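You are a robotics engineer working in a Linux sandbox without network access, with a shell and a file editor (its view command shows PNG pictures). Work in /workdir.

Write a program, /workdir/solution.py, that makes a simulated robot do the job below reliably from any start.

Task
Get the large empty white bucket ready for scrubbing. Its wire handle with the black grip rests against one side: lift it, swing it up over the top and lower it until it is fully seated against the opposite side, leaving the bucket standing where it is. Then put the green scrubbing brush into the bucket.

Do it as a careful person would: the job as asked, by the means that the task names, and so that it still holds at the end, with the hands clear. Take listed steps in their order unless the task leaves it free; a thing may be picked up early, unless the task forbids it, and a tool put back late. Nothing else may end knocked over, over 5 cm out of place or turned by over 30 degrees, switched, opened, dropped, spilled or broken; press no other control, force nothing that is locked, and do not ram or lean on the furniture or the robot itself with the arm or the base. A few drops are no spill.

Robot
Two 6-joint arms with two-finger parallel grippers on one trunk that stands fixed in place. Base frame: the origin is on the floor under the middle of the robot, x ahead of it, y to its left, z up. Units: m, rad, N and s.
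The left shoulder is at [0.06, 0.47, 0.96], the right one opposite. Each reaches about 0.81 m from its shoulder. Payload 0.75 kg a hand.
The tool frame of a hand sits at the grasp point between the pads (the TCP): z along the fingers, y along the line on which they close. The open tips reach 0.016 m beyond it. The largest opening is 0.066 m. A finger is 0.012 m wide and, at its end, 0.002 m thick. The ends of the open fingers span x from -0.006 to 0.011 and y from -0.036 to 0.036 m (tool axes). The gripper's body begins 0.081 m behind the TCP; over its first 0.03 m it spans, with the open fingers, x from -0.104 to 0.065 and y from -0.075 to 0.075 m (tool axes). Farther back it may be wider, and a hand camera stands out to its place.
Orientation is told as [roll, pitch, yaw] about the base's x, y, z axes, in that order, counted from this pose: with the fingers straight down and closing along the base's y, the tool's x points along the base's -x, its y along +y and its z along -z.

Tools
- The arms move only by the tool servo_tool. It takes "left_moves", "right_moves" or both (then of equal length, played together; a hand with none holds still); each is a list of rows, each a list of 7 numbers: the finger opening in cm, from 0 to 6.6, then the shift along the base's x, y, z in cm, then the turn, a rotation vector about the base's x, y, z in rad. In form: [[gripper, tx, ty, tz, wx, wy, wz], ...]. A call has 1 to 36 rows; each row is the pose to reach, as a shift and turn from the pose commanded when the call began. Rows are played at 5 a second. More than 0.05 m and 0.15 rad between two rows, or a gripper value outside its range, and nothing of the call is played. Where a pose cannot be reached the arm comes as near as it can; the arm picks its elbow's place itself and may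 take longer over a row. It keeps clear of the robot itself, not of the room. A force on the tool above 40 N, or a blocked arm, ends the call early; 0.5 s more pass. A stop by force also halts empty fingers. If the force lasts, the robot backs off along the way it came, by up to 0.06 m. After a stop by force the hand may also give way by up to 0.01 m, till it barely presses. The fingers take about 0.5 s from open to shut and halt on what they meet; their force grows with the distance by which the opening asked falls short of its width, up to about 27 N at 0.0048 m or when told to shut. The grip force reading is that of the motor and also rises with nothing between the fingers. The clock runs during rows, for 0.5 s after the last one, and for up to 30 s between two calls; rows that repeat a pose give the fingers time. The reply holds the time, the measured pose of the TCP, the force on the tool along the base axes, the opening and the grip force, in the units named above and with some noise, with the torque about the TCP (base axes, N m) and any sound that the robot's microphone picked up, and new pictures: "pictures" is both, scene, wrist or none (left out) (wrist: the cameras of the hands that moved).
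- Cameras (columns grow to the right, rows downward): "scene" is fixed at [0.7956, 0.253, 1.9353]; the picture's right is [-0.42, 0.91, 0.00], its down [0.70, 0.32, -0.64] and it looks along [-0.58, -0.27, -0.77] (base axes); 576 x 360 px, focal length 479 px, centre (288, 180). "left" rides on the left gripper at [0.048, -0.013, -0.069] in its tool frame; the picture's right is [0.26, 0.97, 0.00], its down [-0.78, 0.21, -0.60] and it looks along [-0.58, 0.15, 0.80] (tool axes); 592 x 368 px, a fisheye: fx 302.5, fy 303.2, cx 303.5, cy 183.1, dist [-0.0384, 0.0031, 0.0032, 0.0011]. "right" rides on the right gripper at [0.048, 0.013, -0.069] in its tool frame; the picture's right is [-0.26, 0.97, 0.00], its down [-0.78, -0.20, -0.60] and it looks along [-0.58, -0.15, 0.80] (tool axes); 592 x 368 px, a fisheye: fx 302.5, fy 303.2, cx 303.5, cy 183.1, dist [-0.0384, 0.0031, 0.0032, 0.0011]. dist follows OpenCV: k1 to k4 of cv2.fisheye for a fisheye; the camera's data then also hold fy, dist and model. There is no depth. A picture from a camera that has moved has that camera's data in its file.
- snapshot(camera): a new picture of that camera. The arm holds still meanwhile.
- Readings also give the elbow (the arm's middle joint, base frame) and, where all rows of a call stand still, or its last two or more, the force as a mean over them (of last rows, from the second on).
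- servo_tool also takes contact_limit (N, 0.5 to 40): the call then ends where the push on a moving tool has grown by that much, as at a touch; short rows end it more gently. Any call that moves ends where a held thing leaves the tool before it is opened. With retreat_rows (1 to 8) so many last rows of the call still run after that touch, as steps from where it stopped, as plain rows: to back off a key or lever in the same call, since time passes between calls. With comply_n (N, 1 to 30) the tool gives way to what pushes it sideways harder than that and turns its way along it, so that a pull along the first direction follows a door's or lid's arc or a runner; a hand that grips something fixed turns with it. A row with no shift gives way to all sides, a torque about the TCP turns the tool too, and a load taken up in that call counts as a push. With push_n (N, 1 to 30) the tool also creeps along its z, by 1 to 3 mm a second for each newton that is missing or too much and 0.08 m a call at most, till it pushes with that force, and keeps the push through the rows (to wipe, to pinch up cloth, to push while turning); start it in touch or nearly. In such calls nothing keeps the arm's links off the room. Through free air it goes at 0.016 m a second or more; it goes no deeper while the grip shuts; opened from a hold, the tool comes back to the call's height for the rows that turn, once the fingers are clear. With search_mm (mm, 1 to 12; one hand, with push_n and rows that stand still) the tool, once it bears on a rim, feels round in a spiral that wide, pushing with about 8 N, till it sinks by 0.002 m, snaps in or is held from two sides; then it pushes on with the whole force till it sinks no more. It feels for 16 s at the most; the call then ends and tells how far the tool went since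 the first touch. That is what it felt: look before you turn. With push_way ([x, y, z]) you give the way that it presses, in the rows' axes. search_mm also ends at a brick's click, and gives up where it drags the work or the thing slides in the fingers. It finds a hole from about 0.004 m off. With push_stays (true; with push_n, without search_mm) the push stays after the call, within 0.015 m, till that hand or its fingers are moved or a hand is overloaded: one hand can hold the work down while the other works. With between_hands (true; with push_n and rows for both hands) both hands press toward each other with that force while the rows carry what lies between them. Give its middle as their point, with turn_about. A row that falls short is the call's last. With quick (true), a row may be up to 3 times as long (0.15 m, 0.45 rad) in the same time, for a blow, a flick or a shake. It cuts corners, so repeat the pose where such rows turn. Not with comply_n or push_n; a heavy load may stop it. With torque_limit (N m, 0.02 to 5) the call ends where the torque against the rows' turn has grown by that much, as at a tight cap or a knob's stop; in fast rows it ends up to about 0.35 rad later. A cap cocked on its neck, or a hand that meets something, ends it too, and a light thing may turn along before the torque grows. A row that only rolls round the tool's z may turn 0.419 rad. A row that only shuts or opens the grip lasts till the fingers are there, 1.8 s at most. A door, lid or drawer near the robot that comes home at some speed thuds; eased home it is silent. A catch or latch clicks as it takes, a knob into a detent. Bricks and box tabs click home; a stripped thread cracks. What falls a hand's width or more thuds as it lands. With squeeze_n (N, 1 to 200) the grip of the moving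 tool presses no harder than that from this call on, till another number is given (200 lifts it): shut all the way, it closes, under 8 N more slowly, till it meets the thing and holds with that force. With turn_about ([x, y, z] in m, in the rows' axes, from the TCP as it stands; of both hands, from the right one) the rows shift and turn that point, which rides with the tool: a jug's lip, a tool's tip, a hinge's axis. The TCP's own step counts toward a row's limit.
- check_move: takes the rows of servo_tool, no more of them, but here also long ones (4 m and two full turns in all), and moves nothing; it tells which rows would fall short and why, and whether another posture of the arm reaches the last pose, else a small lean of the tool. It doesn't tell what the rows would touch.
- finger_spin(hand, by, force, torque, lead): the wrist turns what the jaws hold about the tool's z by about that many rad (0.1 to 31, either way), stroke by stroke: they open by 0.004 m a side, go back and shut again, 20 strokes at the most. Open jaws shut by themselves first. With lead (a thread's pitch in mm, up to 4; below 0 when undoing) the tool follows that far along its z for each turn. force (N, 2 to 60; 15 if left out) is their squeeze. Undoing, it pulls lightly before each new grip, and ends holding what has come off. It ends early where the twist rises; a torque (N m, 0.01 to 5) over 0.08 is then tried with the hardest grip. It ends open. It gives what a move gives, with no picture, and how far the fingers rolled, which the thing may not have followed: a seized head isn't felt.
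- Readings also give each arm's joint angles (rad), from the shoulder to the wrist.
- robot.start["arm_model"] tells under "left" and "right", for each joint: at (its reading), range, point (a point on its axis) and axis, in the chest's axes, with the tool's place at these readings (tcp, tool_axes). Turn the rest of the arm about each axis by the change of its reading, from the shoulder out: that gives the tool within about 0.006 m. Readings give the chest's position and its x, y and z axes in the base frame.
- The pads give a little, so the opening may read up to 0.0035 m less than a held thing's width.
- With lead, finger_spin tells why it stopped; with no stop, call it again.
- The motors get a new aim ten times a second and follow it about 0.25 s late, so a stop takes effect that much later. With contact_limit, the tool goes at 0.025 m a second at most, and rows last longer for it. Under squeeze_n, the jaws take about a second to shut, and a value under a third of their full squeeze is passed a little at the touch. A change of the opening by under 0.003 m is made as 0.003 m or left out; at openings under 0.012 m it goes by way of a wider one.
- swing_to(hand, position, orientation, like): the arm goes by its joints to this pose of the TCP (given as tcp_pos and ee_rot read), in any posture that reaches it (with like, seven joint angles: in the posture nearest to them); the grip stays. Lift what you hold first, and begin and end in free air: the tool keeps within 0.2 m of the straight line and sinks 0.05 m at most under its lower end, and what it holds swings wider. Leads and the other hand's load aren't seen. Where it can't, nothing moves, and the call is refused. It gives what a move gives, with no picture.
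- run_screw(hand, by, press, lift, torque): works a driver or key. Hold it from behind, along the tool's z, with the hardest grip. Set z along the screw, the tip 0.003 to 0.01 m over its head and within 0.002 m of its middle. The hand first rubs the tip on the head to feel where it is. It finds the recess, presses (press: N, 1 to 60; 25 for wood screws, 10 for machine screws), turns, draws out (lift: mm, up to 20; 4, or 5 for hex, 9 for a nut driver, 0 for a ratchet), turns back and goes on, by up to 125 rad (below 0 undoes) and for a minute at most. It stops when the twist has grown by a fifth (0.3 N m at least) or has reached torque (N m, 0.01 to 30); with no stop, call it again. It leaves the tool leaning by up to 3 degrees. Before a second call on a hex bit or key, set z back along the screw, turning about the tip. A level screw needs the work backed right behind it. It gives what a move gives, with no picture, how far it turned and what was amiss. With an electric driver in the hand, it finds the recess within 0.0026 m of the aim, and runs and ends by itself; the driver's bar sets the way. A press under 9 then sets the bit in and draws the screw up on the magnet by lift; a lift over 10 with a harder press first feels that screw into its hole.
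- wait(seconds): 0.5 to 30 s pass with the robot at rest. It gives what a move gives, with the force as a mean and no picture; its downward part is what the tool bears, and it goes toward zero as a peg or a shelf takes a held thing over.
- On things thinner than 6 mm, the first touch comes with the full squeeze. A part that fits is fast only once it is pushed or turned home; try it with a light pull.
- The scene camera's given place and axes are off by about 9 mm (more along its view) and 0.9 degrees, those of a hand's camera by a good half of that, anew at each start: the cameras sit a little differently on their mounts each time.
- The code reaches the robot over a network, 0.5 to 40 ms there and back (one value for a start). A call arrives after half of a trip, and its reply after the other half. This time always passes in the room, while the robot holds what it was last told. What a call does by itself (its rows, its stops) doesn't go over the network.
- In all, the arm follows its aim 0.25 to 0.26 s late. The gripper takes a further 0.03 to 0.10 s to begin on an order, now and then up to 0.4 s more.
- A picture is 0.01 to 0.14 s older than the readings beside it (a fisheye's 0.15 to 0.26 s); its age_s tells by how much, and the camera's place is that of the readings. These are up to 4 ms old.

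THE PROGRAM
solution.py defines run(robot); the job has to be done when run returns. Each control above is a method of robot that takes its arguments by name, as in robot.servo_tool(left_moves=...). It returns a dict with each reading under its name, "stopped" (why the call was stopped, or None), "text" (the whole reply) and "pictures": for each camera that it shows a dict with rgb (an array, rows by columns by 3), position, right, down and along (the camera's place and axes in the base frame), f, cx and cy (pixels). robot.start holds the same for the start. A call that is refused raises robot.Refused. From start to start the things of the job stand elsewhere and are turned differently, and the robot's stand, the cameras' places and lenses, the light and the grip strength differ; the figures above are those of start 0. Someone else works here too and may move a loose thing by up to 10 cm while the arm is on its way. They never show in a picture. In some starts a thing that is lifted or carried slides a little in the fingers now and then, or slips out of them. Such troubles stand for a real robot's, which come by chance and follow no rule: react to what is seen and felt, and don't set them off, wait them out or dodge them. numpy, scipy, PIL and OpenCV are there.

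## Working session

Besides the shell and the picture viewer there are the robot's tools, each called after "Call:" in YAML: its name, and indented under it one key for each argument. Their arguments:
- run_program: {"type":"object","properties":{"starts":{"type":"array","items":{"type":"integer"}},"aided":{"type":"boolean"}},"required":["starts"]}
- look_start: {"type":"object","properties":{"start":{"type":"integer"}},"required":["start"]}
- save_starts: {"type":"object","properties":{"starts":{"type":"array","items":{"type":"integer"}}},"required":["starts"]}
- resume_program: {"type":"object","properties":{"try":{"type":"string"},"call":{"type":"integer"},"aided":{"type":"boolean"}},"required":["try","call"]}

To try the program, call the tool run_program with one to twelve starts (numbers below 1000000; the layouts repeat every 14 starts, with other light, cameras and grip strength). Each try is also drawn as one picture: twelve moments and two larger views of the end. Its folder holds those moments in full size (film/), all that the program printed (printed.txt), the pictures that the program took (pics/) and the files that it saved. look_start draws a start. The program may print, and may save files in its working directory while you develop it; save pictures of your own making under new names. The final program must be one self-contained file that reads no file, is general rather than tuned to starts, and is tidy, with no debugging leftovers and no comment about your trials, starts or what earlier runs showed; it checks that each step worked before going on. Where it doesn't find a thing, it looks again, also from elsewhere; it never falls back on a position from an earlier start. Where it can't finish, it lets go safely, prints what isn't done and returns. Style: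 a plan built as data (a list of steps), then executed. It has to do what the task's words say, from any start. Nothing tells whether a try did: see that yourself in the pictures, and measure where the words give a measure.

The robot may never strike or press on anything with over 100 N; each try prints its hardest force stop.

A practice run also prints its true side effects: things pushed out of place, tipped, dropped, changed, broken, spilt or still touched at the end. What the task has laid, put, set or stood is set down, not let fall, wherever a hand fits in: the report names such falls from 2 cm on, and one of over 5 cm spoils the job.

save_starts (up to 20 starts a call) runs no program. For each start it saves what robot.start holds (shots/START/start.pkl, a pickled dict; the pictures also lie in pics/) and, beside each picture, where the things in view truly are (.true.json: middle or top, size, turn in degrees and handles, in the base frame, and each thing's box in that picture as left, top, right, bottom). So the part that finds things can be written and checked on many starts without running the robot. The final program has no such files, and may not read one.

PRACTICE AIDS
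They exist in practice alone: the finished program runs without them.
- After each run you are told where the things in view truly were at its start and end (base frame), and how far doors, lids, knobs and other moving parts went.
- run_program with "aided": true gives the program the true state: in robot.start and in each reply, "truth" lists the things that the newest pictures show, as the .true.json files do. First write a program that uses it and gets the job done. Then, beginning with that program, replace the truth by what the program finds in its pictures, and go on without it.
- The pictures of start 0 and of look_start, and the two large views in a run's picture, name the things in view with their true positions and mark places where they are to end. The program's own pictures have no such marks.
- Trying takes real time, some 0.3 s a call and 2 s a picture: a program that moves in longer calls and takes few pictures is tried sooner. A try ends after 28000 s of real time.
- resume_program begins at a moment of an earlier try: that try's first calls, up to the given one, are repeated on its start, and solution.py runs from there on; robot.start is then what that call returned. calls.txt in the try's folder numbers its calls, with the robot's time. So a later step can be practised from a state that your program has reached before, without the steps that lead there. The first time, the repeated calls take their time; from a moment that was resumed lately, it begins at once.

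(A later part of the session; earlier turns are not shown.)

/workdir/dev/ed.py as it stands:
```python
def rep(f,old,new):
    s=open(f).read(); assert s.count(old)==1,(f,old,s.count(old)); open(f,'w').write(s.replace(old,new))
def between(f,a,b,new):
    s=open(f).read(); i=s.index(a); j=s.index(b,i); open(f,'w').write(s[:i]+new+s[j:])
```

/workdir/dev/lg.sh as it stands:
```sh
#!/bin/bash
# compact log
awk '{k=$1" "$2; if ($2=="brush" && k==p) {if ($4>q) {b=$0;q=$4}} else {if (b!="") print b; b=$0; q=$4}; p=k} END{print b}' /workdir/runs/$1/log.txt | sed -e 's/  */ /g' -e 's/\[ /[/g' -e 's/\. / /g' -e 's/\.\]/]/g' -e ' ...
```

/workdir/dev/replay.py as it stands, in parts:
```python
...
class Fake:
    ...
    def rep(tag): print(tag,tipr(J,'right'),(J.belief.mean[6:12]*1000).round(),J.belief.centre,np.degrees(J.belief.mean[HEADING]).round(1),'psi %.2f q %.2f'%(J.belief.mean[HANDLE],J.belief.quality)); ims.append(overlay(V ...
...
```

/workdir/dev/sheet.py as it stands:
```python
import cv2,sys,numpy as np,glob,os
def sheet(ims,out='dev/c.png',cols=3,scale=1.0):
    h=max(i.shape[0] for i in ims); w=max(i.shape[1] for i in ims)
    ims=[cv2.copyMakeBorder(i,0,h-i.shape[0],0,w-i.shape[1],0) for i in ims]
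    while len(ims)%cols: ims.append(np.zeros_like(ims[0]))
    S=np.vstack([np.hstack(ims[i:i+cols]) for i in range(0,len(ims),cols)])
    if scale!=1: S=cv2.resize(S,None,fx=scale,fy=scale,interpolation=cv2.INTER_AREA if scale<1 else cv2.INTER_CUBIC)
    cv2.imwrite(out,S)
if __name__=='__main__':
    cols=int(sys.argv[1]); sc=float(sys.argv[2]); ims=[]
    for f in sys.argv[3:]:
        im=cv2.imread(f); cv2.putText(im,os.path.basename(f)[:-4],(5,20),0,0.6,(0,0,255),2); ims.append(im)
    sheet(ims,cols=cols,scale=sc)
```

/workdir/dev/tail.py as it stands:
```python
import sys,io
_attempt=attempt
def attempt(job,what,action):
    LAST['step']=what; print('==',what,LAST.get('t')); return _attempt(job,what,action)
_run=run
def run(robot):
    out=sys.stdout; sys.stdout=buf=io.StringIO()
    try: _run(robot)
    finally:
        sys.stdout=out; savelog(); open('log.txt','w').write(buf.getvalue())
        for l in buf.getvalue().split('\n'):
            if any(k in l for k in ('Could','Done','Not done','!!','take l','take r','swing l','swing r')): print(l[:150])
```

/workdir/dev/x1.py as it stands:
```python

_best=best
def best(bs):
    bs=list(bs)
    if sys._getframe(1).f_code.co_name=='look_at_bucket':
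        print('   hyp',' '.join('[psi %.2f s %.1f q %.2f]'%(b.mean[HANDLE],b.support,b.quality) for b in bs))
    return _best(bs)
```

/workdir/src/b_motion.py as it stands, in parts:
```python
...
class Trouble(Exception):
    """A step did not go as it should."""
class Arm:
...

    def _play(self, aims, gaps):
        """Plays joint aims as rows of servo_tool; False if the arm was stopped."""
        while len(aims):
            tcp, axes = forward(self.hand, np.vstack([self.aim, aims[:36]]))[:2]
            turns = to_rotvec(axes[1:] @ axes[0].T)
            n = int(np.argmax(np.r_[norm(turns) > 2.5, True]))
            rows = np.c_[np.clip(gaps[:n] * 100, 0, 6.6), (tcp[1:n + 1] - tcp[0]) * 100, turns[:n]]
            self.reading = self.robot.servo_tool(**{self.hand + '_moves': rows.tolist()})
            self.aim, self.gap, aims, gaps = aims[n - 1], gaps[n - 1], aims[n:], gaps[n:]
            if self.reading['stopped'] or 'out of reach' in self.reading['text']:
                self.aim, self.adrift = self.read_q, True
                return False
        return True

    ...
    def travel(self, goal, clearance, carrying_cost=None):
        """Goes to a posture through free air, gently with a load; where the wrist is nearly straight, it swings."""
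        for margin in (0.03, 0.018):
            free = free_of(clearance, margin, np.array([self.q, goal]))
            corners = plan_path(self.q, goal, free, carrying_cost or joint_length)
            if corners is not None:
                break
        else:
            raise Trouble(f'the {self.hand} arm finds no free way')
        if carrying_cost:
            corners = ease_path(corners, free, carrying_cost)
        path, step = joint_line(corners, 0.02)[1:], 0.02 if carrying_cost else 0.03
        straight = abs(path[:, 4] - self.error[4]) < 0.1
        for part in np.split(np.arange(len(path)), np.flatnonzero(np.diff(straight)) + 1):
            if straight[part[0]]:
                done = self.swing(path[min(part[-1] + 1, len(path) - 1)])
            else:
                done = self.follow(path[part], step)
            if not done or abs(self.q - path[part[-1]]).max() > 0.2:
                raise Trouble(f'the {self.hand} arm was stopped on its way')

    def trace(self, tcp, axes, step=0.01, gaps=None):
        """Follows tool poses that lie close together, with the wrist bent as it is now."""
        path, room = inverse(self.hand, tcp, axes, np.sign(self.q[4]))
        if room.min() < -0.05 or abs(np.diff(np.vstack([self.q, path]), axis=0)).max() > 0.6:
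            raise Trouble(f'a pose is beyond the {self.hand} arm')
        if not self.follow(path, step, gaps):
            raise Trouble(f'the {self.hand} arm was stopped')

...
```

View /workdir/dev/c.png

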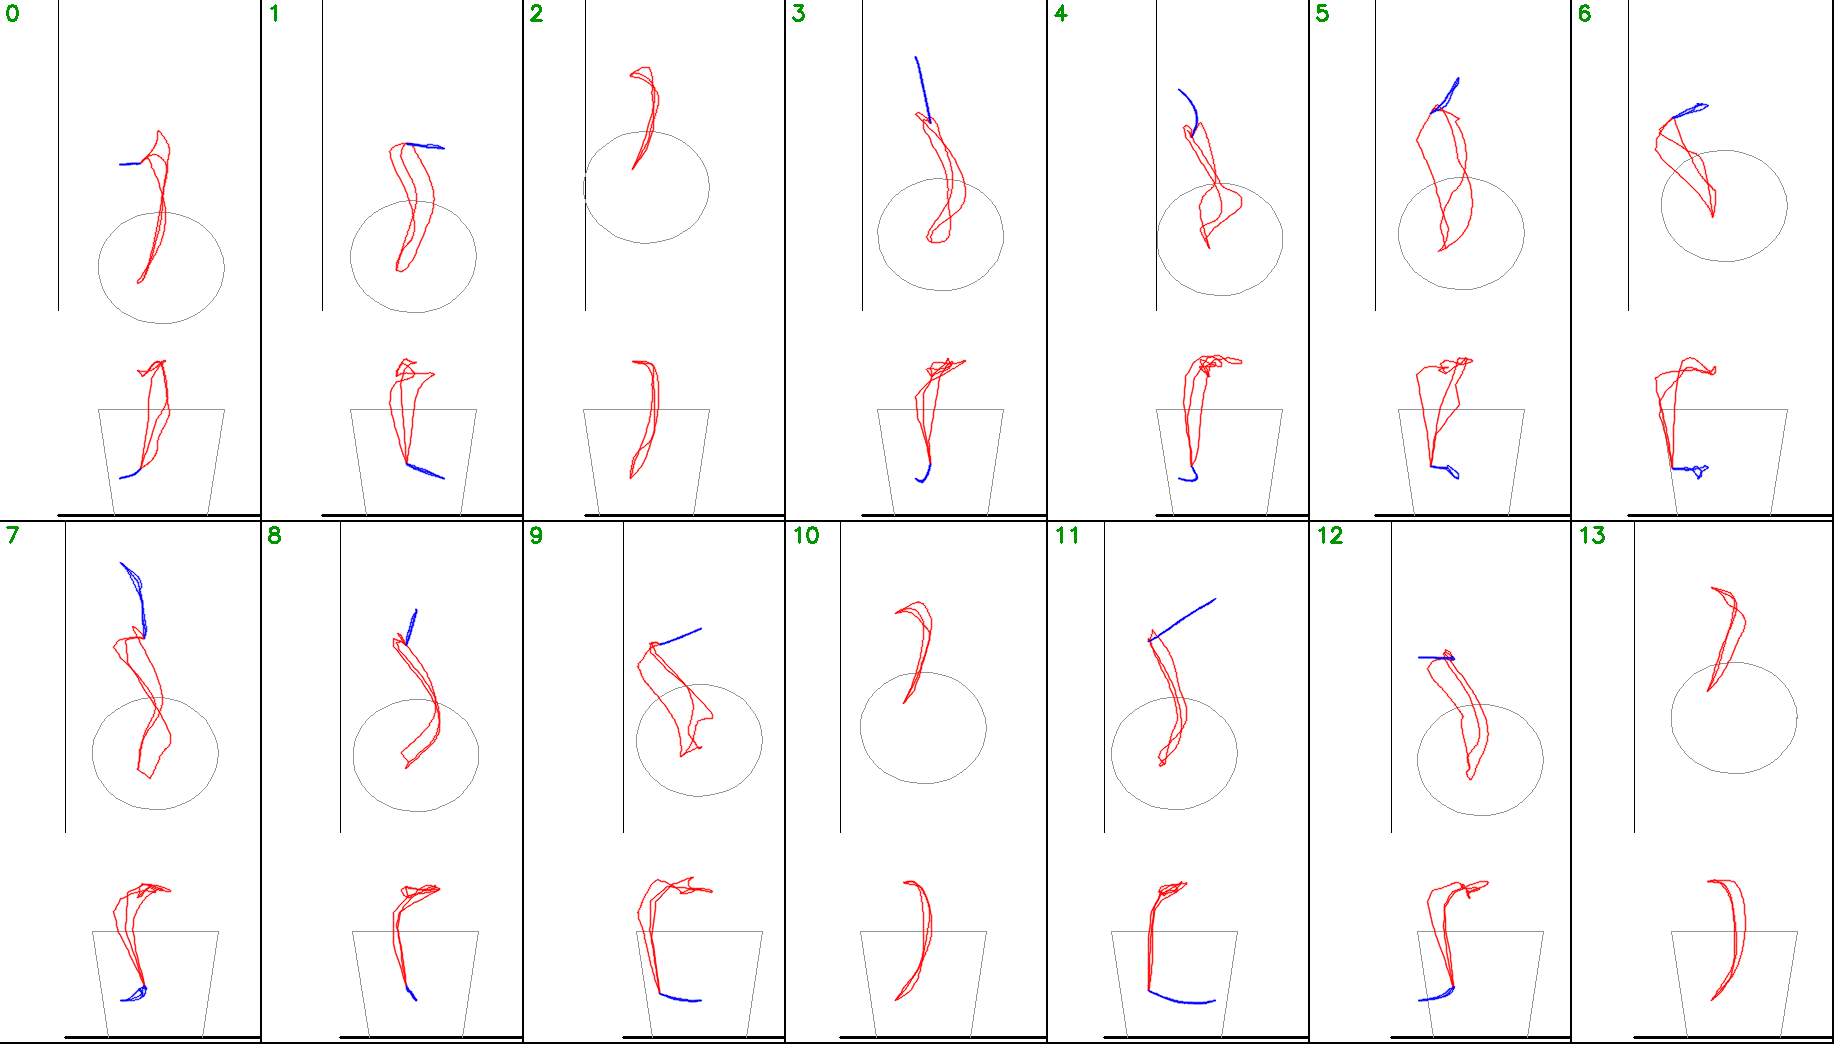

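```bash
cd /workdir && python3 - <<'EOF'
import sys; sys.path.insert(0,'dev')
from ed import *
m='src/b_motion.py'
rep(m,"raise Trouble(f'the {self.hand} arm was stopped on its way')","raise self.fell_short()")
rep(m,"raise Trouble(f'the {self.hand} arm was stopped')","raise self.fell_short()")
rep(m,"    def _play(self, aims, gaps):",'''    def fell_short(self):
        return Trouble(f"the {self.hand} arm fell short ({self.reading['stopped'] or 'it was not stopped'})")

    def _play(self, aims, gaps):''')
EOF
python3 dev/replay.py | tail -4; sed -n 28,112p src/b_motion.py; sed -i 's/print(l\[:150\])/print(l[:190])/' dev/tail.py; dev/mk.sh dev/x1.py
```

```text
   hyp [psi -0.05 s 61.6 q 0.74] [psi 0.35 s 48.4 q 0.61] [psi -0.05 s 48.5 q 0.73] [psi 0.35 s 37.0 q 0.61]
031 r 136.9 z 289.4 [ 0. -5. -2. 19. 13.  6.] [ 0.438 -0.084] 126.4 psi -0.05 q 0.74
   hyp [psi -0.06 s 69.0 q 0.74] [psi 0.84 s 35.7 q 0.52] [psi 1.03 s 44.3 q 0.49] [psi 1.15 s 34.6 q 0.46] [psi 3.19 s 36.9 q 0.71] [psi -0.06 s 57.8 q 0.75] [psi 0.78 s 24.7 q 0.54] [psi 1.04 s 27.6 q 0.48] [psi 1.39 s 38.0 q 0.53] [psi 3.19 s 27.2 q 0.73]
035 r 141.3 z 337.5 [-2. -8. -5. 22. 27.  8.] [ 0.437 -0.085] 125.9 psi -0.06 q 0.74
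    """Distance to the bucket: to its wall alone, or to a solid that also holds its lowered handle."""
    r, z = norm(p[..., :2] - centre), p[..., 2] - TABLE
    wall = FOOT_RADIUS + np.clip(z, 0, BUCKET_HEIGHT) * (RIM_RADIUS - FOOT_RADIUS) / BUCKET_HEIGHT
    if hollow:
        return outside(abs(r - wall + 0.003) - 0.003, z - BUCKET_HEIGHT)
    return outside(r - wall - 0.015, z - BUCKET_HEIGHT)


def sphere_distance(p, centres, radii):
    return (norm(p[..., None, :] - centres) - radii).min(-1)


def fall_risk(p, centre):
    """Grows with the height from which a thing would fall here, and with the chance that it would leave the bench.

    The bench is known to reach as near to the robot as the foot of the bucket that stands on it.
    """
    fall, inward = p[..., 2] - TABLE - 0.04, p[..., 0] - centre[0] + FOOT_RADIUS
    return fall + 2.5 * np.maximum(np.minimum(0.03 + fall / 2, FOOT_RADIUS) - inward, 0)


def joint_line(corners, step):
    return np.vstack([corners[:1]] + [np.linspace(a, b, int(abs(b - a).max() / step) + 2)[1:]
                                      for a, b in zip(corners, corners[1:])])


def joint_length(path):
    return norm(np.diff(path, axis=-2)).sum(-1)


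def within_limits(q):
    return np.clip(q, JOINT_LOW + [0.1, 0.1, 0.5, 0.1, 0.1, 0.1], JOINT_HIGH - 0.1)


def free_of(clearance, margin, ends):
    """A function that tells whether a joint path keeps the margin, as far as its two ends allow."""
    at_ends = clearance(ends)

    def free(corners):
        line = joint_line(corners, 0.04)
        needed = np.minimum((at_ends - 0.004 + 0.06 * norm(line[:, None] - ends)).min(1), margin)
        flips = line[1:][line[1:, 4] * line[:-1, 4] <= 0]
        bent = forward('left', line)[3] - SHOULDER['left']
        return ((clearance(line) >= needed).all() and (norm(bent[:, :2]) > 0.05).all()
                and (len(flips) == 0 or clearance(flips).min() > 2 * margin))
    return free


def plan_path(start, goal, free, cost):
    """Corner points of a free joint path, straight if it can be and else of low cost; None if there is none."""
    if free([start, goal]):
        return [start, goal]
    rng, found, lowest = np.random.default_rng(), None, np.inf
    for spread in np.repeat([0.25, 0.4, 0.6, 0.9], 150):
        corners = np.array([start, goal] if rng.random() < 0.6 else [start + (goal - start) * rng.random()])
        corners = within_limits(corners + spread * (rng.normal(size=corners.shape) * [0.7, 0.7, 0.7, 1, 1, 1]
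                                                    - [0, 0.5, 0, 0, 0, 0]))
        path = np.vstack([start, corners, goal])
        price = cost(joint_line(path, 0.15))
        if price < lowest and abs(corners[:, 4]).min() > 0.3 and free(path):
            found, lowest = path, price
        if found is not None and rng.random() < 0.01:
            break
    return found


def ease_path(corners, free, cost):
    """Bends and smooths a free path, by ever smaller tries, wherever that lowers its cost."""
    rng, path = np.random.default_rng(), joint_line(corners, 0.15)
    along = np.linspace(0, 1, len(path))[1:-1, None]
    for size in np.geomspace(0.3, 0.02, 200):
        bumps = np.exp(-((along - rng.random((60, 1, 1))) / rng.uniform(0.08, 0.4, (60, 1, 1))) ** 2)
        tries = np.tile(path, (60, 1, 1))
        tries[:, 1:-1] = within_limits(path[1:-1] + bumps * (
            np.diff(path, 2, axis=0) / 3 + np.sin(np.pi * along) * rng.normal(size=(60, 1, 6)) * size))
        gains = cost(path) - cost(tries)
        path = next((tries[i] for i in np.argsort(-gains)[:3] if gains[i] > 0 and free(tries[i])), path)
    return path


# ----------------------------------------------------------------------------
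# Driving an arm
# ----------------------------------------------------------------------------
class Trouble(Exception):
    """A step did not go as it should."""
```

Call:
run_program:
  starts: [5007,5009,5015,3017,3021,201,205,202,3014,5014]
  aided: true

```text
start 5007: the program ran to its end; ended at 218 s after 140 calls; force stops 0; side effects: none; picture: runs/048_start5007/film.png
truly, at the start (base frame, m): bucket handle middle [0.442, 0.078, 1.098], turned to 93.0 degrees (shut 93.0, open -93.0); scrubbing brush middle [0.494, 0.234, 0.902], turned -69.0 degrees; bucket middle [0.49, -0.046, 0.992], turned -159.0 degrees; wooden spoon middle [0.55, 0.58, 0.868], turned 88.0 degrees
truly, at the end (base frame, m): bucket handle middle [0.537, -0.171, 1.098], turned to -93.0 degrees (shut 93.0, open -93.0); scrubbing brush middle [0.481, -0.045, 0.906], turned 39.0 degrees; bucket middle [0.489, -0.047, 0.992], turned -159.0 degrees; wooden spoon middle [0.55, 0.58, 0.868], turned 88.0 degrees
truly, parts that move: bucket handle turns from 93 (shut) to -93 (open) degrees: 93 at the start, -93 to 93 on the way, -93 at the end; bench burner spark button slides from 0 (shut) to 6 (open) mm: -0 at the start, -0 to -0 on the way, -0 at the end; bench burner knob turns from 0 (shut) to 160 (open) degrees: 0 at the start, 0 to 0 on the way, 0 at the end
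   swing right 1 1 0.7 0.6 0.0 [0.93, 0.86]
   swing right 1 1 0.7 0.6 0.0 [0.93, 0.86]
   take l end+1 t0 cam-in
   take r end-1 t58 cam-out
Done: the handle is seated on the other side and the brush is in the bucket.

start 5009: the program ran to its end; ended at 277 s after 158 calls; force stops 1, the hardest at 40 N; side effects: none; picture: runs/048_start5009/film.png
truly, at the start (base frame, m): bucket handle middle [0.251, -0.107, 1.098], turned to 93.0 degrees (shut 93.0, open -93.0); scrubbing brush middle [0.473, 0.309, 0.902], turned -29.0 degrees; bucket middle [0.381, -0.079, 0.992], turned -78.0 degrees; wooden spoon middle [0.505, 0.58, 0.868], turned 88.0 degrees; bench burner knob middle [0.632, 0.378, 0.923], turned to 0.0 degrees (shut 0.0, open 160.0)
truly, at the end (base frame, m): bucket handle middle [0.511, -0.051, 1.098], turned to -93.0 degrees (shut 93.0, open -93.0); scrubbing brush middle [0.532, 0.36, 0.886], turned -45.0 degrees; bucket middle [0.381, -0.078, 0.992], turned -78.0 degrees; wooden spoon middle [0.509, 0.581, 0.868], turned 91.0 degrees; bench burner knob middle [0.632, 0.378, 0.923], turned to 0.0 degrees (shut 0.0, open 160.0)
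truly, parts that move: bucket handle turns from 93 (shut) to -93 (open) degrees: 93 at the start, -93 to 93 on the way, -93 at the end; bench burner knob turns from 0 (shut) to 160 (open) degrees: 0 at the start, 0 to 0 on the way, 0 at the end; bench burner spark button slides from 0 (shut) to 6 (open) mm: -0 at the start, -0 to -0 on the way, -0 at the end
   swing left -1 1 0.8 0.0 0.3 [0.87, 0.86]
   swing left -1 1 0.6 0.0 0.6 [0.87, 0.86]
   take l end-1 t58 cam-in
Could not pick up the brush: the brush slipped out of the hand.
Could not pick up the brush: there is no way to take the brush from where it lies to the floor of the bucket.
   take l end-1 t45 cam-out
   !! servo_tool stopped in row 1 (left hand): the force on the tool passed its limit at 40 N (the readings are from after the stop); the commanded pose is now the measured one []
Could not pick up the brush: the brush slipped out of the hand.
Could not pick up the brush: there is no way to take the brush from where it lies to the floor of the bucket.
Could not pick up the brush: there is no way to take the brush from where it lies to the floor of the bucket.
Could not pick up the brush: there is no way to take the brush from where it lies to the floor of the bucket.
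Could not pick up the brush: there is no way to take the brush from where it lies to the floor of the bucket.
Not done: pick up the brush; get the brush into the better hand; bring the brush over the bucket; set the brush down in the bucket; see the brush in the bucket; take the hands clear.

start 5015: the program ran to its end; ended at 211 s after 138 calls; force stops 0; side effects: none; picture: runs/048_start5015/film.png
truly, at the start (base frame, m): bucket handle middle [0.364, 0.019, 1.098], turned to 93.0 degrees (shut 93.0, open -93.0); scrubbing brush middle [0.387, 0.36, 0.902], turned -54.0 degrees; bucket middle [0.444, -0.087, 0.992], turned -143.0 degrees; wooden spoon middle [0.56, 0.58, 0.868], turned 88.0 degrees
truly, at the end (base frame, m): bucket handle middle [0.524, -0.193, 1.098], turned to -93.0 degrees (shut 93.0, open -93.0); scrubbing brush middle [0.453, -0.077, 0.906], turned -135.0 degrees; bucket middle [0.444, -0.088, 0.992], turned -143.0 degrees; wooden spoon middle [0.56, 0.58, 0.868], turned 88.0 degrees
truly, parts that move: bucket handle turns from 93 (shut) to -93 (open) degrees: 93 at the start, -93 to 93 on the way, -93 at the end; bench burner knob turns from 0 (shut) to 160 (open) degrees: 0 at the start, 0 to 0 on the way, 0 at the end; bench burner spark button slides from 0 (shut) to 6 (open) mm: -0 at the start, -0 to -0 on the way, -0 at the end
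   swing right 1 1 0.5 0.3 0.0 [0.92, 0.91]
   swing right 1 1 0.6 0.0 0.0 [0.92, 0.91]
   take l end-1 t45 cam-in
   take r end+1 t30 cam-out
Done: the handle is seated on the other side and the brush is in the bucket.

start 3017: the program ran to its end; ended at 253 s after 153 calls; force stops 1, the hardest at 40 N; side effects: none; picture: runs/048_start3017/film.png
truly, at the start (base frame, m): bucket handle middle [0.379, 0.036, 1.098], turned to 93.0 degrees (shut 93.0, open -93.0); scrubbing brush middle [0.368, 0.398, 0.902], turned -157.0 degrees; bucket middle [0.445, -0.079, 0.992], turned -150.0 degrees; wooden spoon middle [0.516, 0.58, 0.868], turned 88.0 degrees; bench burner knob middle [0.632, 0.378, 0.923], turned to 0.0 degrees (shut 0.0, open 160.0)
truly, at the end (base frame, m): bucket handle middle [0.511, -0.194, 1.098], turned to -93.0 degrees (shut 93.0, open -93.0); scrubbing brush middle [0.458, -0.073, 0.906], turned 48.0 degrees; bucket middle [0.445, -0.079, 0.992], turned -150.0 degrees; wooden spoon middle [0.516, 0.58, 0.868], turned 88.0 degrees; bench burner knob middle [0.632, 0.378, 0.923], turned to 0.0 degrees (shut 0.0, open 160.0)
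truly, parts that move: bucket handle turns from 93 (shut) to -93 (open) degrees: 93 at the start, -93 to 93 on the way, -93 at the end; bench burner knob turns from 0 (shut) to 160 (open) degrees: 0 at the start, 0 to 0 on the way, 0 at the end; bench burner spark button slides from 0 (shut) to 6 (open) mm: -0 at the start, -0 to -0 on the way, -0 at the end
   swing right 1 1 0.5 0.45 0.0 [0.93, 0.73]
   swing right 1 1 0.5 0.45 0.0 [0.93, 0.73]
   take l end+1 t45 cam-in
   take r end-1 t30 cam-out
   !! servo_tool stopped in row 4 (right hand): the force on the tool passed its limit at 40 N (the readings are from after the stop); the commanded pose is now the measured one []
Could not bring the brush over the bucket: the right arm fell short (stopped in row 4 (right hand): the force on the tool passed its limit at 40 N (the readings are from after the stop); the
Done: the handle is seated on the other side and the brush is in the bucket.

start 3021: the program ran to its end; ended at 274 s after 162 calls; force stops 0; side effects: none; picture: runs/048_start3021/film.png
truly, at the start (base frame, m): bucket handle middle [0.251, -0.107, 1.098], turned to 93.0 degrees (shut 93.0, open -93.0); scrubbing brush middle [0.473, 0.309, 0.902], turned -29.0 degrees; bucket middle [0.381, -0.079, 0.992], turned -78.0 degrees; wooden spoon middle [0.505, 0.58, 0.868], turned 88.0 degrees; bench burner knob middle [0.632, 0.378, 0.923], turned to 0.0 degrees (shut 0.0, open 160.0)
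truly, at the end (base frame, m): bucket handle middle [0.509, -0.05, 1.098], turned to -93.0 degrees (shut 93.0, open -93.0); scrubbing brush middle [0.38, -0.068, 0.906], turned -125.0 degrees; bucket middle [0.378, -0.074, 0.992], turned -79.0 degrees; wooden spoon middle [0.505, 0.58, 0.868], turned 88.0 degrees
truly, parts that move: bucket handle turns from 93 (shut) to -93 (open) degrees: 93 at the start, -93 to 93 on the way, -93 at the end; bench burner knob turns from 0 (shut) to 160 (open) degrees: 0 at the start, 0 to 0 on the way, 0 at the end; bench burner spark button slides from 0 (shut) to 6 (open) mm: -0 at the start, -0 to -0 on the way, -0 at the end
   swing left -1 1 0.7 0.0 0.45 [0.86, 0.87]
   swing left -1 1 0.8 0.0 0.3 [0.86, 0.87]
   take l end-1 t58 cam-in
   !! servo_tool stopped in row 5 (left hand): the held thing left the tool; the commanded pose is now the measured one []
Could not pick up the brush: the left arm fell short (stopped in row 5 (left hand): the held thing left the tool; the commanded pose is now the measured one).
   take l end-1 t58 cam-in
   take r end+1 t15 cam-out
Done: the handle is seated on the other side and the brush is in the bucket.

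start 201: the program ran to its end; ended at 256 s after 166 calls; force stops 0; side effects: none; picture: runs/048_start201/film.png
truly, at the start (base frame, m): scrubbing brush middle [0.431, 0.307, 0.902], turned 177.0 degrees; bucket middle [0.437, -0.084, 0.992], turned -119.0 degrees; wooden spoon middle [0.545, 0.539, 0.868], turned 88.0 degrees; bench burner knob middle [0.632, 0.378, 0.923], turned to 0.0 degrees (shut 0.0, open 160.0)
truly, at the end (base frame, m): bucket handle middle [0.553, -0.148, 1.098], turned to -93.0 degrees (shut 93.0, open -93.0); scrubbing brush middle [0.44, -0.08, 0.906], turned 48.0 degrees; bucket middle [0.437, -0.084, 0.992], turned -119.0 degrees; wooden spoon middle [0.545, 0.539, 0.868], turned 88.0 degrees; bench burner knob middle [0.632, 0.378, 0.923], turned to 0.0 degrees (shut 0.0, open 160.0)
truly, parts that move: bench burner knob turns from 0 (shut) to 160 (open) degrees: 0 at the start, 0 to 0 on the way, 0 at the end; bucket handle turns from 93 (shut) to -93 (open) degrees: 93 at the start, -93 to 93 on the way, -93 at the end; bench burner spark button slides from 0 (shut) to 6 (open) mm: -0 at the start, -0 to -0 on the way, -0 at the end
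   swing right 1 1 0.5 0.0 0.3 [0.93, 0.89]
   swing right 1 1 0.5 0.0 0.3 [0.93, 0.89]
   take l end+1 t58 cam-in
   !! servo_tool stopped in row 23 (left hand): the held thing left the tool; the commanded pose is now the measured one []
Could not get the brush into the better hand: the left arm fell short (stopped in row 23 (left hand): the held thing left the tool; the commanded pose is now the measured one).
   take l end+1 t15 cam-in
   take r end-1 t15 cam-out
Done: the handle is seated on the other side and the brush is in the bucket.

start 205: the program ran to its end; ended at 300 s after 193 calls; force stops 0; side effects: none; picture: runs/048_start205/film.png
truly, at the start (base frame, m): bucket handle middle [0.442, 0.078, 1.098], turned to 93.0 degrees (shut 93.0, open -93.0); scrubbing brush middle [0.494, 0.234, 0.902], turned -69.0 degrees; bucket middle [0.49, -0.046, 0.992], turned -159.0 degrees; wooden spoon middle [0.55, 0.58, 0.868], turned 88.0 degrees
truly, at the end (base frame, m): scrubbing brush middle [0.487, -0.051, 0.906], turned 46.0 degrees; bucket middle [0.489, -0.046, 0.992], turned -160.0 degrees; wooden spoon middle [0.55, 0.58, 0.868], turned 88.0 degrees
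truly, parts that move: bucket handle turns from 93 (shut) to -93 (open) degrees: 93 at the start, -93 to 93 on the way, -93 at the end; bench burner spark button slides from 0 (shut) to 6 (open) mm: -0 at the start, -0 to -0 on the way, -0 at the end; bench burner knob turns from 0 (shut) to 160 (open) degrees: 0 at the start, 0 to 0 on the way, 0 at the end
   swing right 1 1 0.7 0.6 0.0 [0.93, 0.73]
   swing right 1 1 0.7 0.6 0.0 [0.93, 0.81]
   take l end+1 t0 cam-in
Could not get the brush into the better hand: the brush has to be taken in another way.
   take l end+1 t0 cam-in
   take r end-1 t58 cam-out
Could not get the brush into the better hand: the brush is not where it was.
   take r end-1 t58 cam-out
Done: the handle is seated on the other side and the brush is in the bucket.

start 202: the program ran to its end; ended at 217 s after 126 calls; force stops 0; side effects: none; picture: runs/048_start202/film.png
truly, at the start (base frame, m): bucket handle middle [0.309, -0.046, 1.098], turned to 93.0 degrees (shut 93.0, open -93.0); scrubbing brush middle [0.38, 0.24, 0.902], turned 156.0 degrees; bucket middle [0.438, -0.015, 0.992], turned -77.0 degrees; wooden spoon middle [0.469, 0.63, 0.868], turned 88.0 degrees; bench burner knob middle [0.632, 0.428, 0.923], turned to 0.0 degrees (shut 0.0, open 160.0); bench burner spark button middle [0.634, 0.32, 0.923], slid to -0.0 (shut 0.0, open 0.006)
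truly, at the end (base frame, m): bucket handle middle [0.567, 0.017, 1.098], turned to -93.0 degrees (shut 93.0, open -93.0); scrubbing brush middle [0.423, -0.007, 0.906], turned 121.0 degrees; bucket middle [0.438, -0.015, 0.992], turned -76.0 degrees; wooden spoon middle [0.469, 0.63, 0.868], turned 88.0 degrees; bench burner knob middle [0.632, 0.428, 0.923], turned to 0.0 degrees (shut 0.0, open 160.0); bench burner spark button middle [0.634, 0.32, 0.923], slid to -0.0 (shut 0.0, open 0.006)
truly, parts that move: bucket handle turns from 93 (shut) to -93 (open) degrees: 93 at the start, -93 to 93 on the way, -93 at the end; bench burner knob turns from 0 (shut) to 160 (open) degrees: 0 at the start, 0 to 0 on the way, 0 at the end; bench burner spark button slides from 0 (shut) to 6 (open) mm: -0 at the start, -0 to -0 on the way, -0 at the end
   swing left -1 1 0.7 0.0 0.6 [0.89, 0.84]
   swing left -1 1 0.5 0.0 0.8 [0.89, 0.84]
   take l end+1 t30 cam-in
Could not pick up the brush: the brush is not where it was.
   take l end-1 t15 cam-in
Done: the handle is seated on the other side and the brush is in the bucket.

start 3014: the program ran to its end; ended at 230 s after 143 calls; force stops 0; side effects: none; picture: runs/048_start3014/film.png
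truly, at the start (base frame, m): bucket handle middle [0.425, 0.021, 1.098], turned to 93.0 degrees (shut 93.0, open -93.0); scrubbing brush middle [0.391, 0.277, 0.902], turned 71.0 degrees; bucket middle [0.482, -0.099, 0.992], turned -155.0 degrees
truly, at the end (base frame, m): bucket handle middle [0.536, -0.219, 1.098], turned to -93.0 degrees (shut 93.0, open -93.0); scrubbing brush middle [0.489, -0.099, 0.906], turned 43.0 degrees; bucket middle [0.481, -0.098, 0.992], turned -155.0 degrees
truly, parts that move: bucket handle turns from 93 (shut) to -93 (open) degrees: 93 at the start, -93 to 93 on the way, -93 at the end; bench burner knob turns from 0 (shut) to 160 (open) degrees: 0 at the start, 0 to 0 on the way, 0 at the end; bench burner spark button slides from 0 (shut) to 6 (open) mm: -0 at the start, -0 to -0 on the way, -0 at the end
   swing right 1 1 0.6 0.45 0.0 [0.92, 0.77]
   swing right 1 1 0.7 0.15 0.0 [0.92, 0.77]
   take l end+1 t30 cam-in
   take r end-1 t45 cam-out
Done: the handle is seated on the other side and the brush is in the bucket.

start 5014: the program ran to its end; ended at 180 s after 112 calls; force stops 0; side effects: none; picture: runs/048_start5014/film.png
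truly, at the start (base frame, m): bucket handle middle [0.245, 0.069, 1.098], turned to 93.0 degrees (shut 93.0, open -93.0); scrubbing brush middle [0.336, 0.31, 0.902], turned 152.0 degrees; bucket middle [0.372, 0.032, 0.992], turned -106.0 degrees; wooden spoon middle [0.472, 0.53, 0.868], turned 88.0 degrees; bench burner knob middle [0.632, 0.328, 0.923], turned to 0.0 degrees (shut 0.0, open 160.0)
truly, at the end (base frame, m): bucket handle middle [0.494, 0.001, 1.098], turned to -93.0 degrees (shut 93.0, open -93.0); scrubbing brush middle [0.355, 0.053, 0.906], turned 125.0 degrees; bucket middle [0.367, 0.038, 0.992], turned -106.0 degrees; wooden spoon middle [0.472, 0.53, 0.868], turned 88.0 degrees; bench burner knob middle [0.632, 0.328, 0.923], turned to 0.0 degrees (shut 0.0, open 160.0)
truly, parts that move: bucket handle turns from 93 (shut) to -93 (open) degrees: 93 at the start, -93 to 93 on the way, -93 at the end; bench burner knob turns from 0 (shut) to 160 (open) degrees: 0 at the start, 0 to 0 on the way, 0 at the end; bench burner spark button slides from 0 (shut) to 6 (open) mm: -0 at the start, -0 to -0 on the way, -0 at the end
   swing right 1 1 0.7 0.0 0.15 [0.9, 0.84]
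   swing right 1 1 0.6 0.0 0.45 [0.9, 0.84]
   take l end-1 t0 cam-in
Done: the handle is seated on the other side and the brush is in the bucket.
```

```bash
cd /workdir && cp dev/final_044.py solution.py; dev/lg.sh 048_start5009 | grep -v hyp | sed -n '/find the brush/,$p' | head -48; echo; dev/lg.sh 048_start3017 | grep -v hyp | sed -n '/better hand/,$p' | grep -v "held q 0.[0-3]" | head -30; ls runs/048_start5009/*.jpg | tail -22 | tr '\n' ' '
```

```text
== find the brush 95.1
16 locate ('q 0.76', ([0.475, 0.304, 0.905]), ([1., -0., -30])) | brush [0.473, 0.309, 0.902] yaw -29 tilt 0 low 0.860
== pick up the brush 102.3
 take l end-1 t58 cam-in
17 brush q 0.73 l d [11 1 11] [-1 -1 -0] at [0.485 0.298 0.915] [-0 -2 -30] gap 0.0646 | brush [0.473, 0.309, 0.902] yaw -29 tilt 0 low 0.860
18 brush q 0.74 l d [0 -1 -0] [0 -0 -0] at [0.485 0.297 0.915] [-0 -2 -30] gap 0.0646 | brush [0.473, 0.309, 0.902] yaw -29 tilt 0 low 0.860
19 brush q 0.75 l d [-1 0 -1] [0 -0 0] at [0.484 0.298 0.914] [0 -2 -30] gap 0.0646 | brush [0.473, 0.309, 0.902] yaw -29 tilt 0 low 0.860
20 brush q 0.67 l d [0 -1 -1] [0 0 -0] at [0.485 0.297 0.913] [0 -2 -30] gap 0.0555 | brush [0.473, 0.309, 0.902] yaw -29 tilt 0 low 0.860
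Could not pick up the brush: the brush slipped out of the hand.
== back off 134.3
== find the brush 138.4
23 locate ('q 0.46', ([0.496, 0.387, 0.882]), ([-102., -8., -39])) | brush [0.491, 0.391, 0.886] yaw -38 tilt 106 low 0.839
== pick up the brush 149.4
Could not pick up the brush: there is no way to take the brush from where it lies to the floor of the bucket.
== back off 149.4
== find the brush 160.4
25 locate ('q 0.46', ([0.495, 0.387, 0.883]), ([-102., -7., -39])) | brush [0.491, 0.391, 0.886] yaw -38 tilt 106 low 0.839
== pick up the brush 166.1
 take l end-1 t45 cam-out
26 brush q 0.51 l d [7 -5 -2] [-4 -0 3] at [0.5 0.383 0.891] [-106 -4 -40] gap 0.0657 | brush [0.491, 0.391, 0.886] yaw -38 tilt 106 low 0.839
27 brush q 0.50 l d [-0 -0 -0] [0 0 0] at [0.5 0.383 0.891] [-106 -4 -40] gap 0.0657 | brush [0.492, 0.39, 0.886] yaw -39 tilt 106 low 0.839
28 brush q 0.24 l d [1 -5 -1] [1 3 1] at [0.5 0.384 0.896] [-105 -4 -42] gap 0.0365 | brush [0.528, 0.362, 0.886] yaw -44 tilt 106 low 0.839
 !! servo_tool stopped in row 1 (left hand): the force on the tool passed its limit at 40 N (the readings are from after the stop); the commanded pose is now the measured one 
Could not pick up the brush: the brush slipped out of the hand.
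== back off 196.7
== find the brush 203.8
31 locate ('q 0.45', ([0.548, 0.348, 0.862]), ([-101., 2., -45])) | brush [0.532, 0.36, 0.886] yaw -45 tilt 106 low 0.839
== pick up the brush 211.2
Could not pick up the brush: there is no way to take the brush from where it lies to the floor of the bucket.
== back off 211.2
== find the brush 222.0
33 locate ('q 0.45', ([0.549, 0.348, 0.861]), ([-101., 1., -45])) | brush [0.532, 0.36, 0.886] yaw -45 tilt 106 low 0.839
== pick up the brush 228.2
Could not pick up the brush: there is no way to take the brush from where it lies to the floor of the bucket.
== back off 228.2
== find the brush 239.4
35 locate ('q 0.46', ([0.536, 0.355, 0.883]), ([-103., -7., -46])) | brush [0.532, 0.36, 0.886] yaw -45 tilt 106 low 0.839
== pick up the brush 245.9
Could not pick up the brush: there is no way to take the brush from where it lies to the floor of the bucket.
== back off 245.9
== find the brush 256.9
37 locate ('q 0.46', ([0.535, 0.355, 0.883]), ([-103., -6., -46])) | brush [0.532, 0.36, 0.886] yaw -45 tilt 106 low 0.839
== pick up the brush 263.3
Could not pick up the brush: there is no way to take the brush from where it lies to the floor of the bucket.
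== back off 263.3
== take the hands clear 274.9
Not done: pick up the brush; get the brush into the better hand; bring the brush over the bucket; set the brush down in the bucket; see the brush in the bucket; take the hands

== get the brush into the better hand 125.3
22 held q 0.62 l d [5 -0 -2] [0 3 0] at [0.375 0.21 0.977] [-44 -21 65] gap 0.0252 | brush [0.376, 0.214, 0.974] yaw 67 tilt 49 low 0.894
22 held q 0.61 l d [6 -0 5] [0 20 1] at [0.375 0.21 0.977] [-44 -21 65] gap 0.0252 | brush [0.376, 0.214, 0.974] yaw 67 tilt 49 low 0.894
22 held q 0.61 l d [6 -0 -8] [0 -13 0] at [0.375 0.211 0.977] [-44 -20 64] gap 0.0252 | brush [0.376, 0.214, 0.974] yaw 67 tilt 49 low 0.894
22 held q 0.58 l d [8 1 10] [-1 36 1] at [0.376 0.21 0.976] [-46 -21 66] gap 0.0252 | brush [0.376, 0.214, 0.974] yaw 67 tilt 49 low 0.894
23 brush q 0.58 r d [-0 1 -2] [1 -3 -2] at [0.373 0.208 0.981] [-45 -26 68] gap 0.0660 | brush [0.372, 0.21, 0.977] yaw 69 tilt 51 low 0.896
 take r end-1 t30 cam-out
24 brush q 0.56 r d [2 -1 1] [1 4 -1] at [0.372 0.207 0.982] [-42 -24 64] gap 0.0660 | brush [0.37, 0.209, 0.977] yaw 65 tilt 48 low 0.898
25 brush q 0.55 r d [-1 1 -0] [0 -0 -0] at [0.371 0.206 0.981] [-42 -24 64] gap 0.0660 | brush [0.371, 0.209, 0.978] yaw 65 tilt 48 low 0.899
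26 brush q 0.50 r d [2 -2 2] [0 1 -0] at [0.371 0.206 0.984] [-42 -24 63] gap 0.0559 | brush [0.371, 0.208, 0.979] yaw 65 tilt 48 low 0.900
27 held q 0.57 r d [-2 -1 3] [0 0 0] at [0.37 0.206 0.982] [-42 -23 63] gap 0.0228 | brush [0.371, 0.208, 0.977] yaw 65 tilt 48 low 0.898
== bring the brush over the bucket 174.2
 !! servo_tool stopped in row 4 (right hand): the force on the tool passed its limit at 40 N (the readings are from after the stop); the commanded pose is now the measured one
Could not bring the brush over the bucket: the right arm fell short (stopped in row 4 (right hand): the force on the tool passed its limit at 40 N (the readings are from after
== back off 178.1
== find the bucket 179.6
 recover q 0.65 lead 13 psi 3.19
29 found q 0.65 l [-3 -10 -8 -12 32 20] > r 278.8 z 437.1 psi 3.19 [0.444 -0.073] 119 | psi 3.19 [0.445, -0.079] 120 t0
== get the brush into the better hand 202.1
== bring the brush over the bucket 208.5
30 held q 0.56 r d [-1 1 1] [-1 -1 -0] at [0.413 -0.107 1.206] [-1 2 46] gap 0.0228 | brush [0.418, -0.103, 1.202] yaw 46 tilt 3 low 1.155
30 held q 0.54 r d [0 0 4] [1 -13 1] at [0.413 -0.107 1.201] [1 6 46] gap 0.0228 | brush [0.418, -0.103, 1.202] yaw 46 tilt 3 low 1.155
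31 look q 0.80 r [5 9 -17 -17 43 37] r 134.0 z 356.7 > r 128.7 z 355.1 psi 3.20 [0.441 -0.079] 119 | psi 3.19 [0.445, -0.079] 120 t0
== set the brush down in the bucket 216.9
32 look q 0.85 r [0 11 -15 -9 40 31] r 63.0 z 280.2 > r 63.6 z 278.1 psi 3.20 [0.443 -0.076] 120 | psi 3.19 [0.445, -0.079] 120 t0
33 held q 0.62 r d [0 -0 -0] [0 1 0] at [0.421 -0.1 1.121] [1 15 46] gap 0.0228 | brush [0.426, -0.101, 1.121] yaw 46 tilt 15 low 1.059
33 held q 0.62 r d [1 -0 -7] [0 18 0] at [0.421 -0.1 1.121] [1 15 46] gap 0.0228 | brush [0.426, -0.101, 1.121] yaw 46 tilt 15 low 1.059
33 held q 0.60 r d [-1 -0 6] [1 -16 0] at [0.422 -0.1 1.121] [1 15 46] gap 0.0228 | brush [0.426, -0.101, 1.121] yaw 46 tilt 15 low 1.059
33 held q 0.43 r d [7 4 3] [-5 -11 3] at [0.413 -0.105 1.109] [-1 37 50] gap 0.0228 | brush [0.426, -0.101, 1.121] yaw 46 tilt 15 low 1.059
34 held q 0.63 r d [1 0 4] [-0 -6 -0] at [0.45 -0.069 0.925] [-0 16 46] gap 0.0218 | brush [0.455, -0.071, 0.927] yaw 45 tilt 17 low 0.862
runs/048_start5009/fit07.jpg runs/048_start5009/fit08.jpg runs/048_start5009/fit09.jpg runs/048_start5009/fit10.jpg runs/048_start5009/fit11.jpg runs/048_start5009/fit12.jpg runs/048_start5009/fit13.jpg runs/048_start5009/fit14.jpg runs/048_start5009/fit16.jpg runs/048_start5009/fit17.jpg runs/048_start5009/fit18.jpg runs/048_start5009/fit19.jpg runs/048_start5009/fit20.jpg runs/048_start5009/fit23.jpg runs/048_start5009/fit25.jpg runs/048_start5009/fit26.jpg runs/048_start5009/fit27.jpg runs/048_start5009/fit28.jpg runs/048_start5009/fit31.jpg runs/048_start5009/fit33.jpg runs/048_start5009/fit35.jpg runs/048_start5009/fit37.jpg 
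```

View /workdir/runs/048_start5009/film.png

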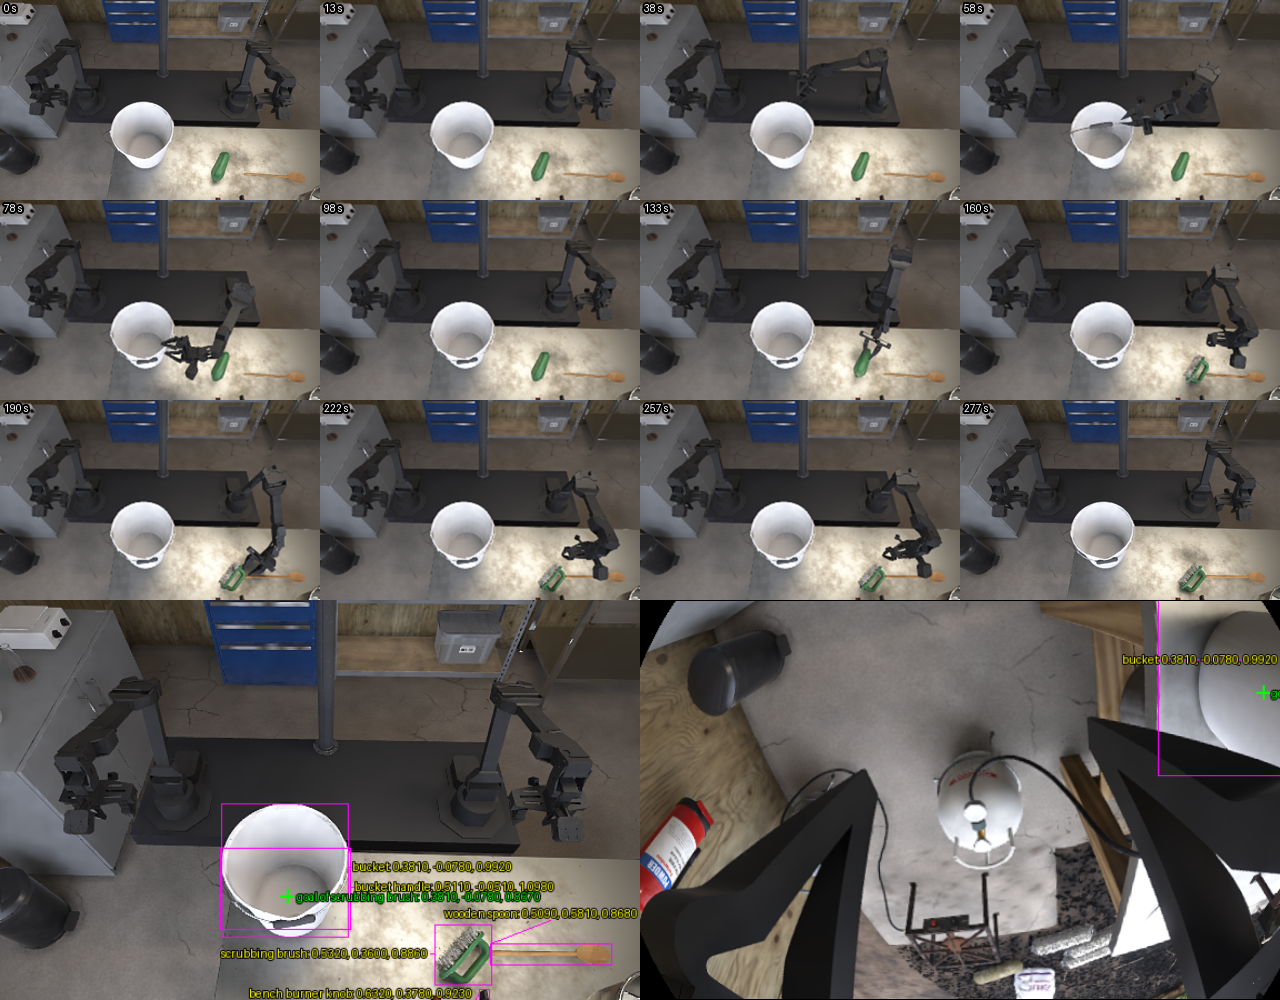

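```bash
cd /workdir && R=runs/048_start5009; python3 dev/sheet.py 3 1 $R/fit23.jpg $R/fit25.jpg $R/fit26.jpg $R/fit27.jpg $R/fit28.jpg $R/fit31.jpg; grep -n -E " 1(7[2-9]|80)\.[0-9] s" runs/048_start3017/calls.txt; grep -n -E " 1(8[0-9]|9[0-9])\.[0-9] s" $R/calls.txt; sed -n 1,50p src/g_carry.py
```

```text
116:116 173.2 s servo_tool
117:117 174.2 s wait
118:118 174.2 s snapshot
119:119 178.1 s servo_tool
120:120 179.6 s wait
121:121 180.6 s wait
122:122 180.6 s snapshot
107:107 180.8 s wait
108:108 180.8 s snapshot
109:109 182.8 s servo_tool
110:110 183.8 s wait
111:111 183.8 s snapshot
112:112 185.2 s servo_tool
113:113 186.7 s servo_tool
114:114 187.8 s servo_tool
115:115 188.7 s servo_tool
116:116 189.7 s wait
117:117 189.7 s snapshot
118:118 190.7 s servo_tool
119:119 191.6 s servo_tool
120:120 192.5 s servo_tool
121:121 193.2 s servo_tool
122:122 194.0 s swing_to
123:123 195.7 s servo_tool
124:124 196.7 s wait
125:125 196.7 s snapshot
126:126 198.2 s wait


# ----------------------------------------------------------------------------
# Getting the brush to the bucket's floor. A grasp is the tool's pose in the
# brush's frame; the hand that picks it up may have to pass it to the other.
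# ----------------------------------------------------------------------------
BUCKET_FLOOR = TABLE - 0.002  # a little under the true floor, so that the brush surely bears on it
AJAR, STAND_OFF = 0.046, 0.10
OFFSETS, TILTS = np.arange(-0.11, 0.081, 0.007), np.arange(-0.3, 1.3, 0.045)


@dataclass
class Grasp:
    hand: str
    pose: tuple
    gap: float
    cost: float = 0.0

    def tool(self, brush, back=0.0):
        """The tool's pose so far back on its way in, on which it nods to keep the brush before its camera."""
        nod, eye = turn(1, 3.2 * np.asarray(back)), nominal_mount(self.hand)[0]
        return chained(chained(brush, self.pose), (eye - nod @ eye - np.multiply.outer(back, Z), nod))

    def spheres(self, back=0.0):
        hand, (tcp, axes) = hand_spheres(self.hand, self.gap), self.tool((np.zeros(3), np.eye(3)), back)
        return hand[:, :3] @ axes.T + tcp, hand[:, 3]


def all_grasps(hand, rolls):
    """Grasps near either end of the bar, from above or from a side, with the fingers leaning toward its middle."""
    for roll, end, tilt, facing in itertools.product(rolls, (-1, 1), np.radians([0, 15, 30, 45, 58]), (-1, 1)):
        axes = turn(0, roll) @ frame([-end * np.sin(tilt), 0, -np.cos(tilt)], facing * Y)
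        position = end * 0.028 * X - axes @ [0.003, 0, 0.005 if roll else -0.003]
        yield Grasp(hand, (position, axes), 0.036 if roll else 0.056, 0.3 * tilt)


def shortfall(value, least, ample):
    """A cost that is 0 from an ample value on, 1 at the least value that will do, and infinite below that."""
    return np.where(value < least, np.inf, (np.maximum(ample - value, 0) / (ample - least)) ** 2)


def reach_cost(grasp, brush, centre, margin):
    """Cost of coming up to the brush (at any number of poses) for this grasp."""
    back = np.array([0, STAND_OFF / 2, STAND_OFF]).reshape((3,) + (1,) * (brush[0].ndim - 1))
    q, room = inverse(grasp.hand, *grasp.tool(brush, back), 1)
    cost = np.array(shortfall(room.min(0), 0.1, 0.45) + shortfall(-abs(np.diff(q, axis=0)).max((0, -1)), -0.8, -0.35))
    usable = np.isfinite(cost)
    centres, radii = arm_spheres(grasp.hand, q[:, usable], hand_spheres(grasp.hand, grasp.gap)[:12])
    clear = (np.minimum(room_distance(centres), bucket_distance(centres, centre)) - radii).min((0, -1))
    cost[usable] += shortfall(clear, margin, margin + 0.04)
```

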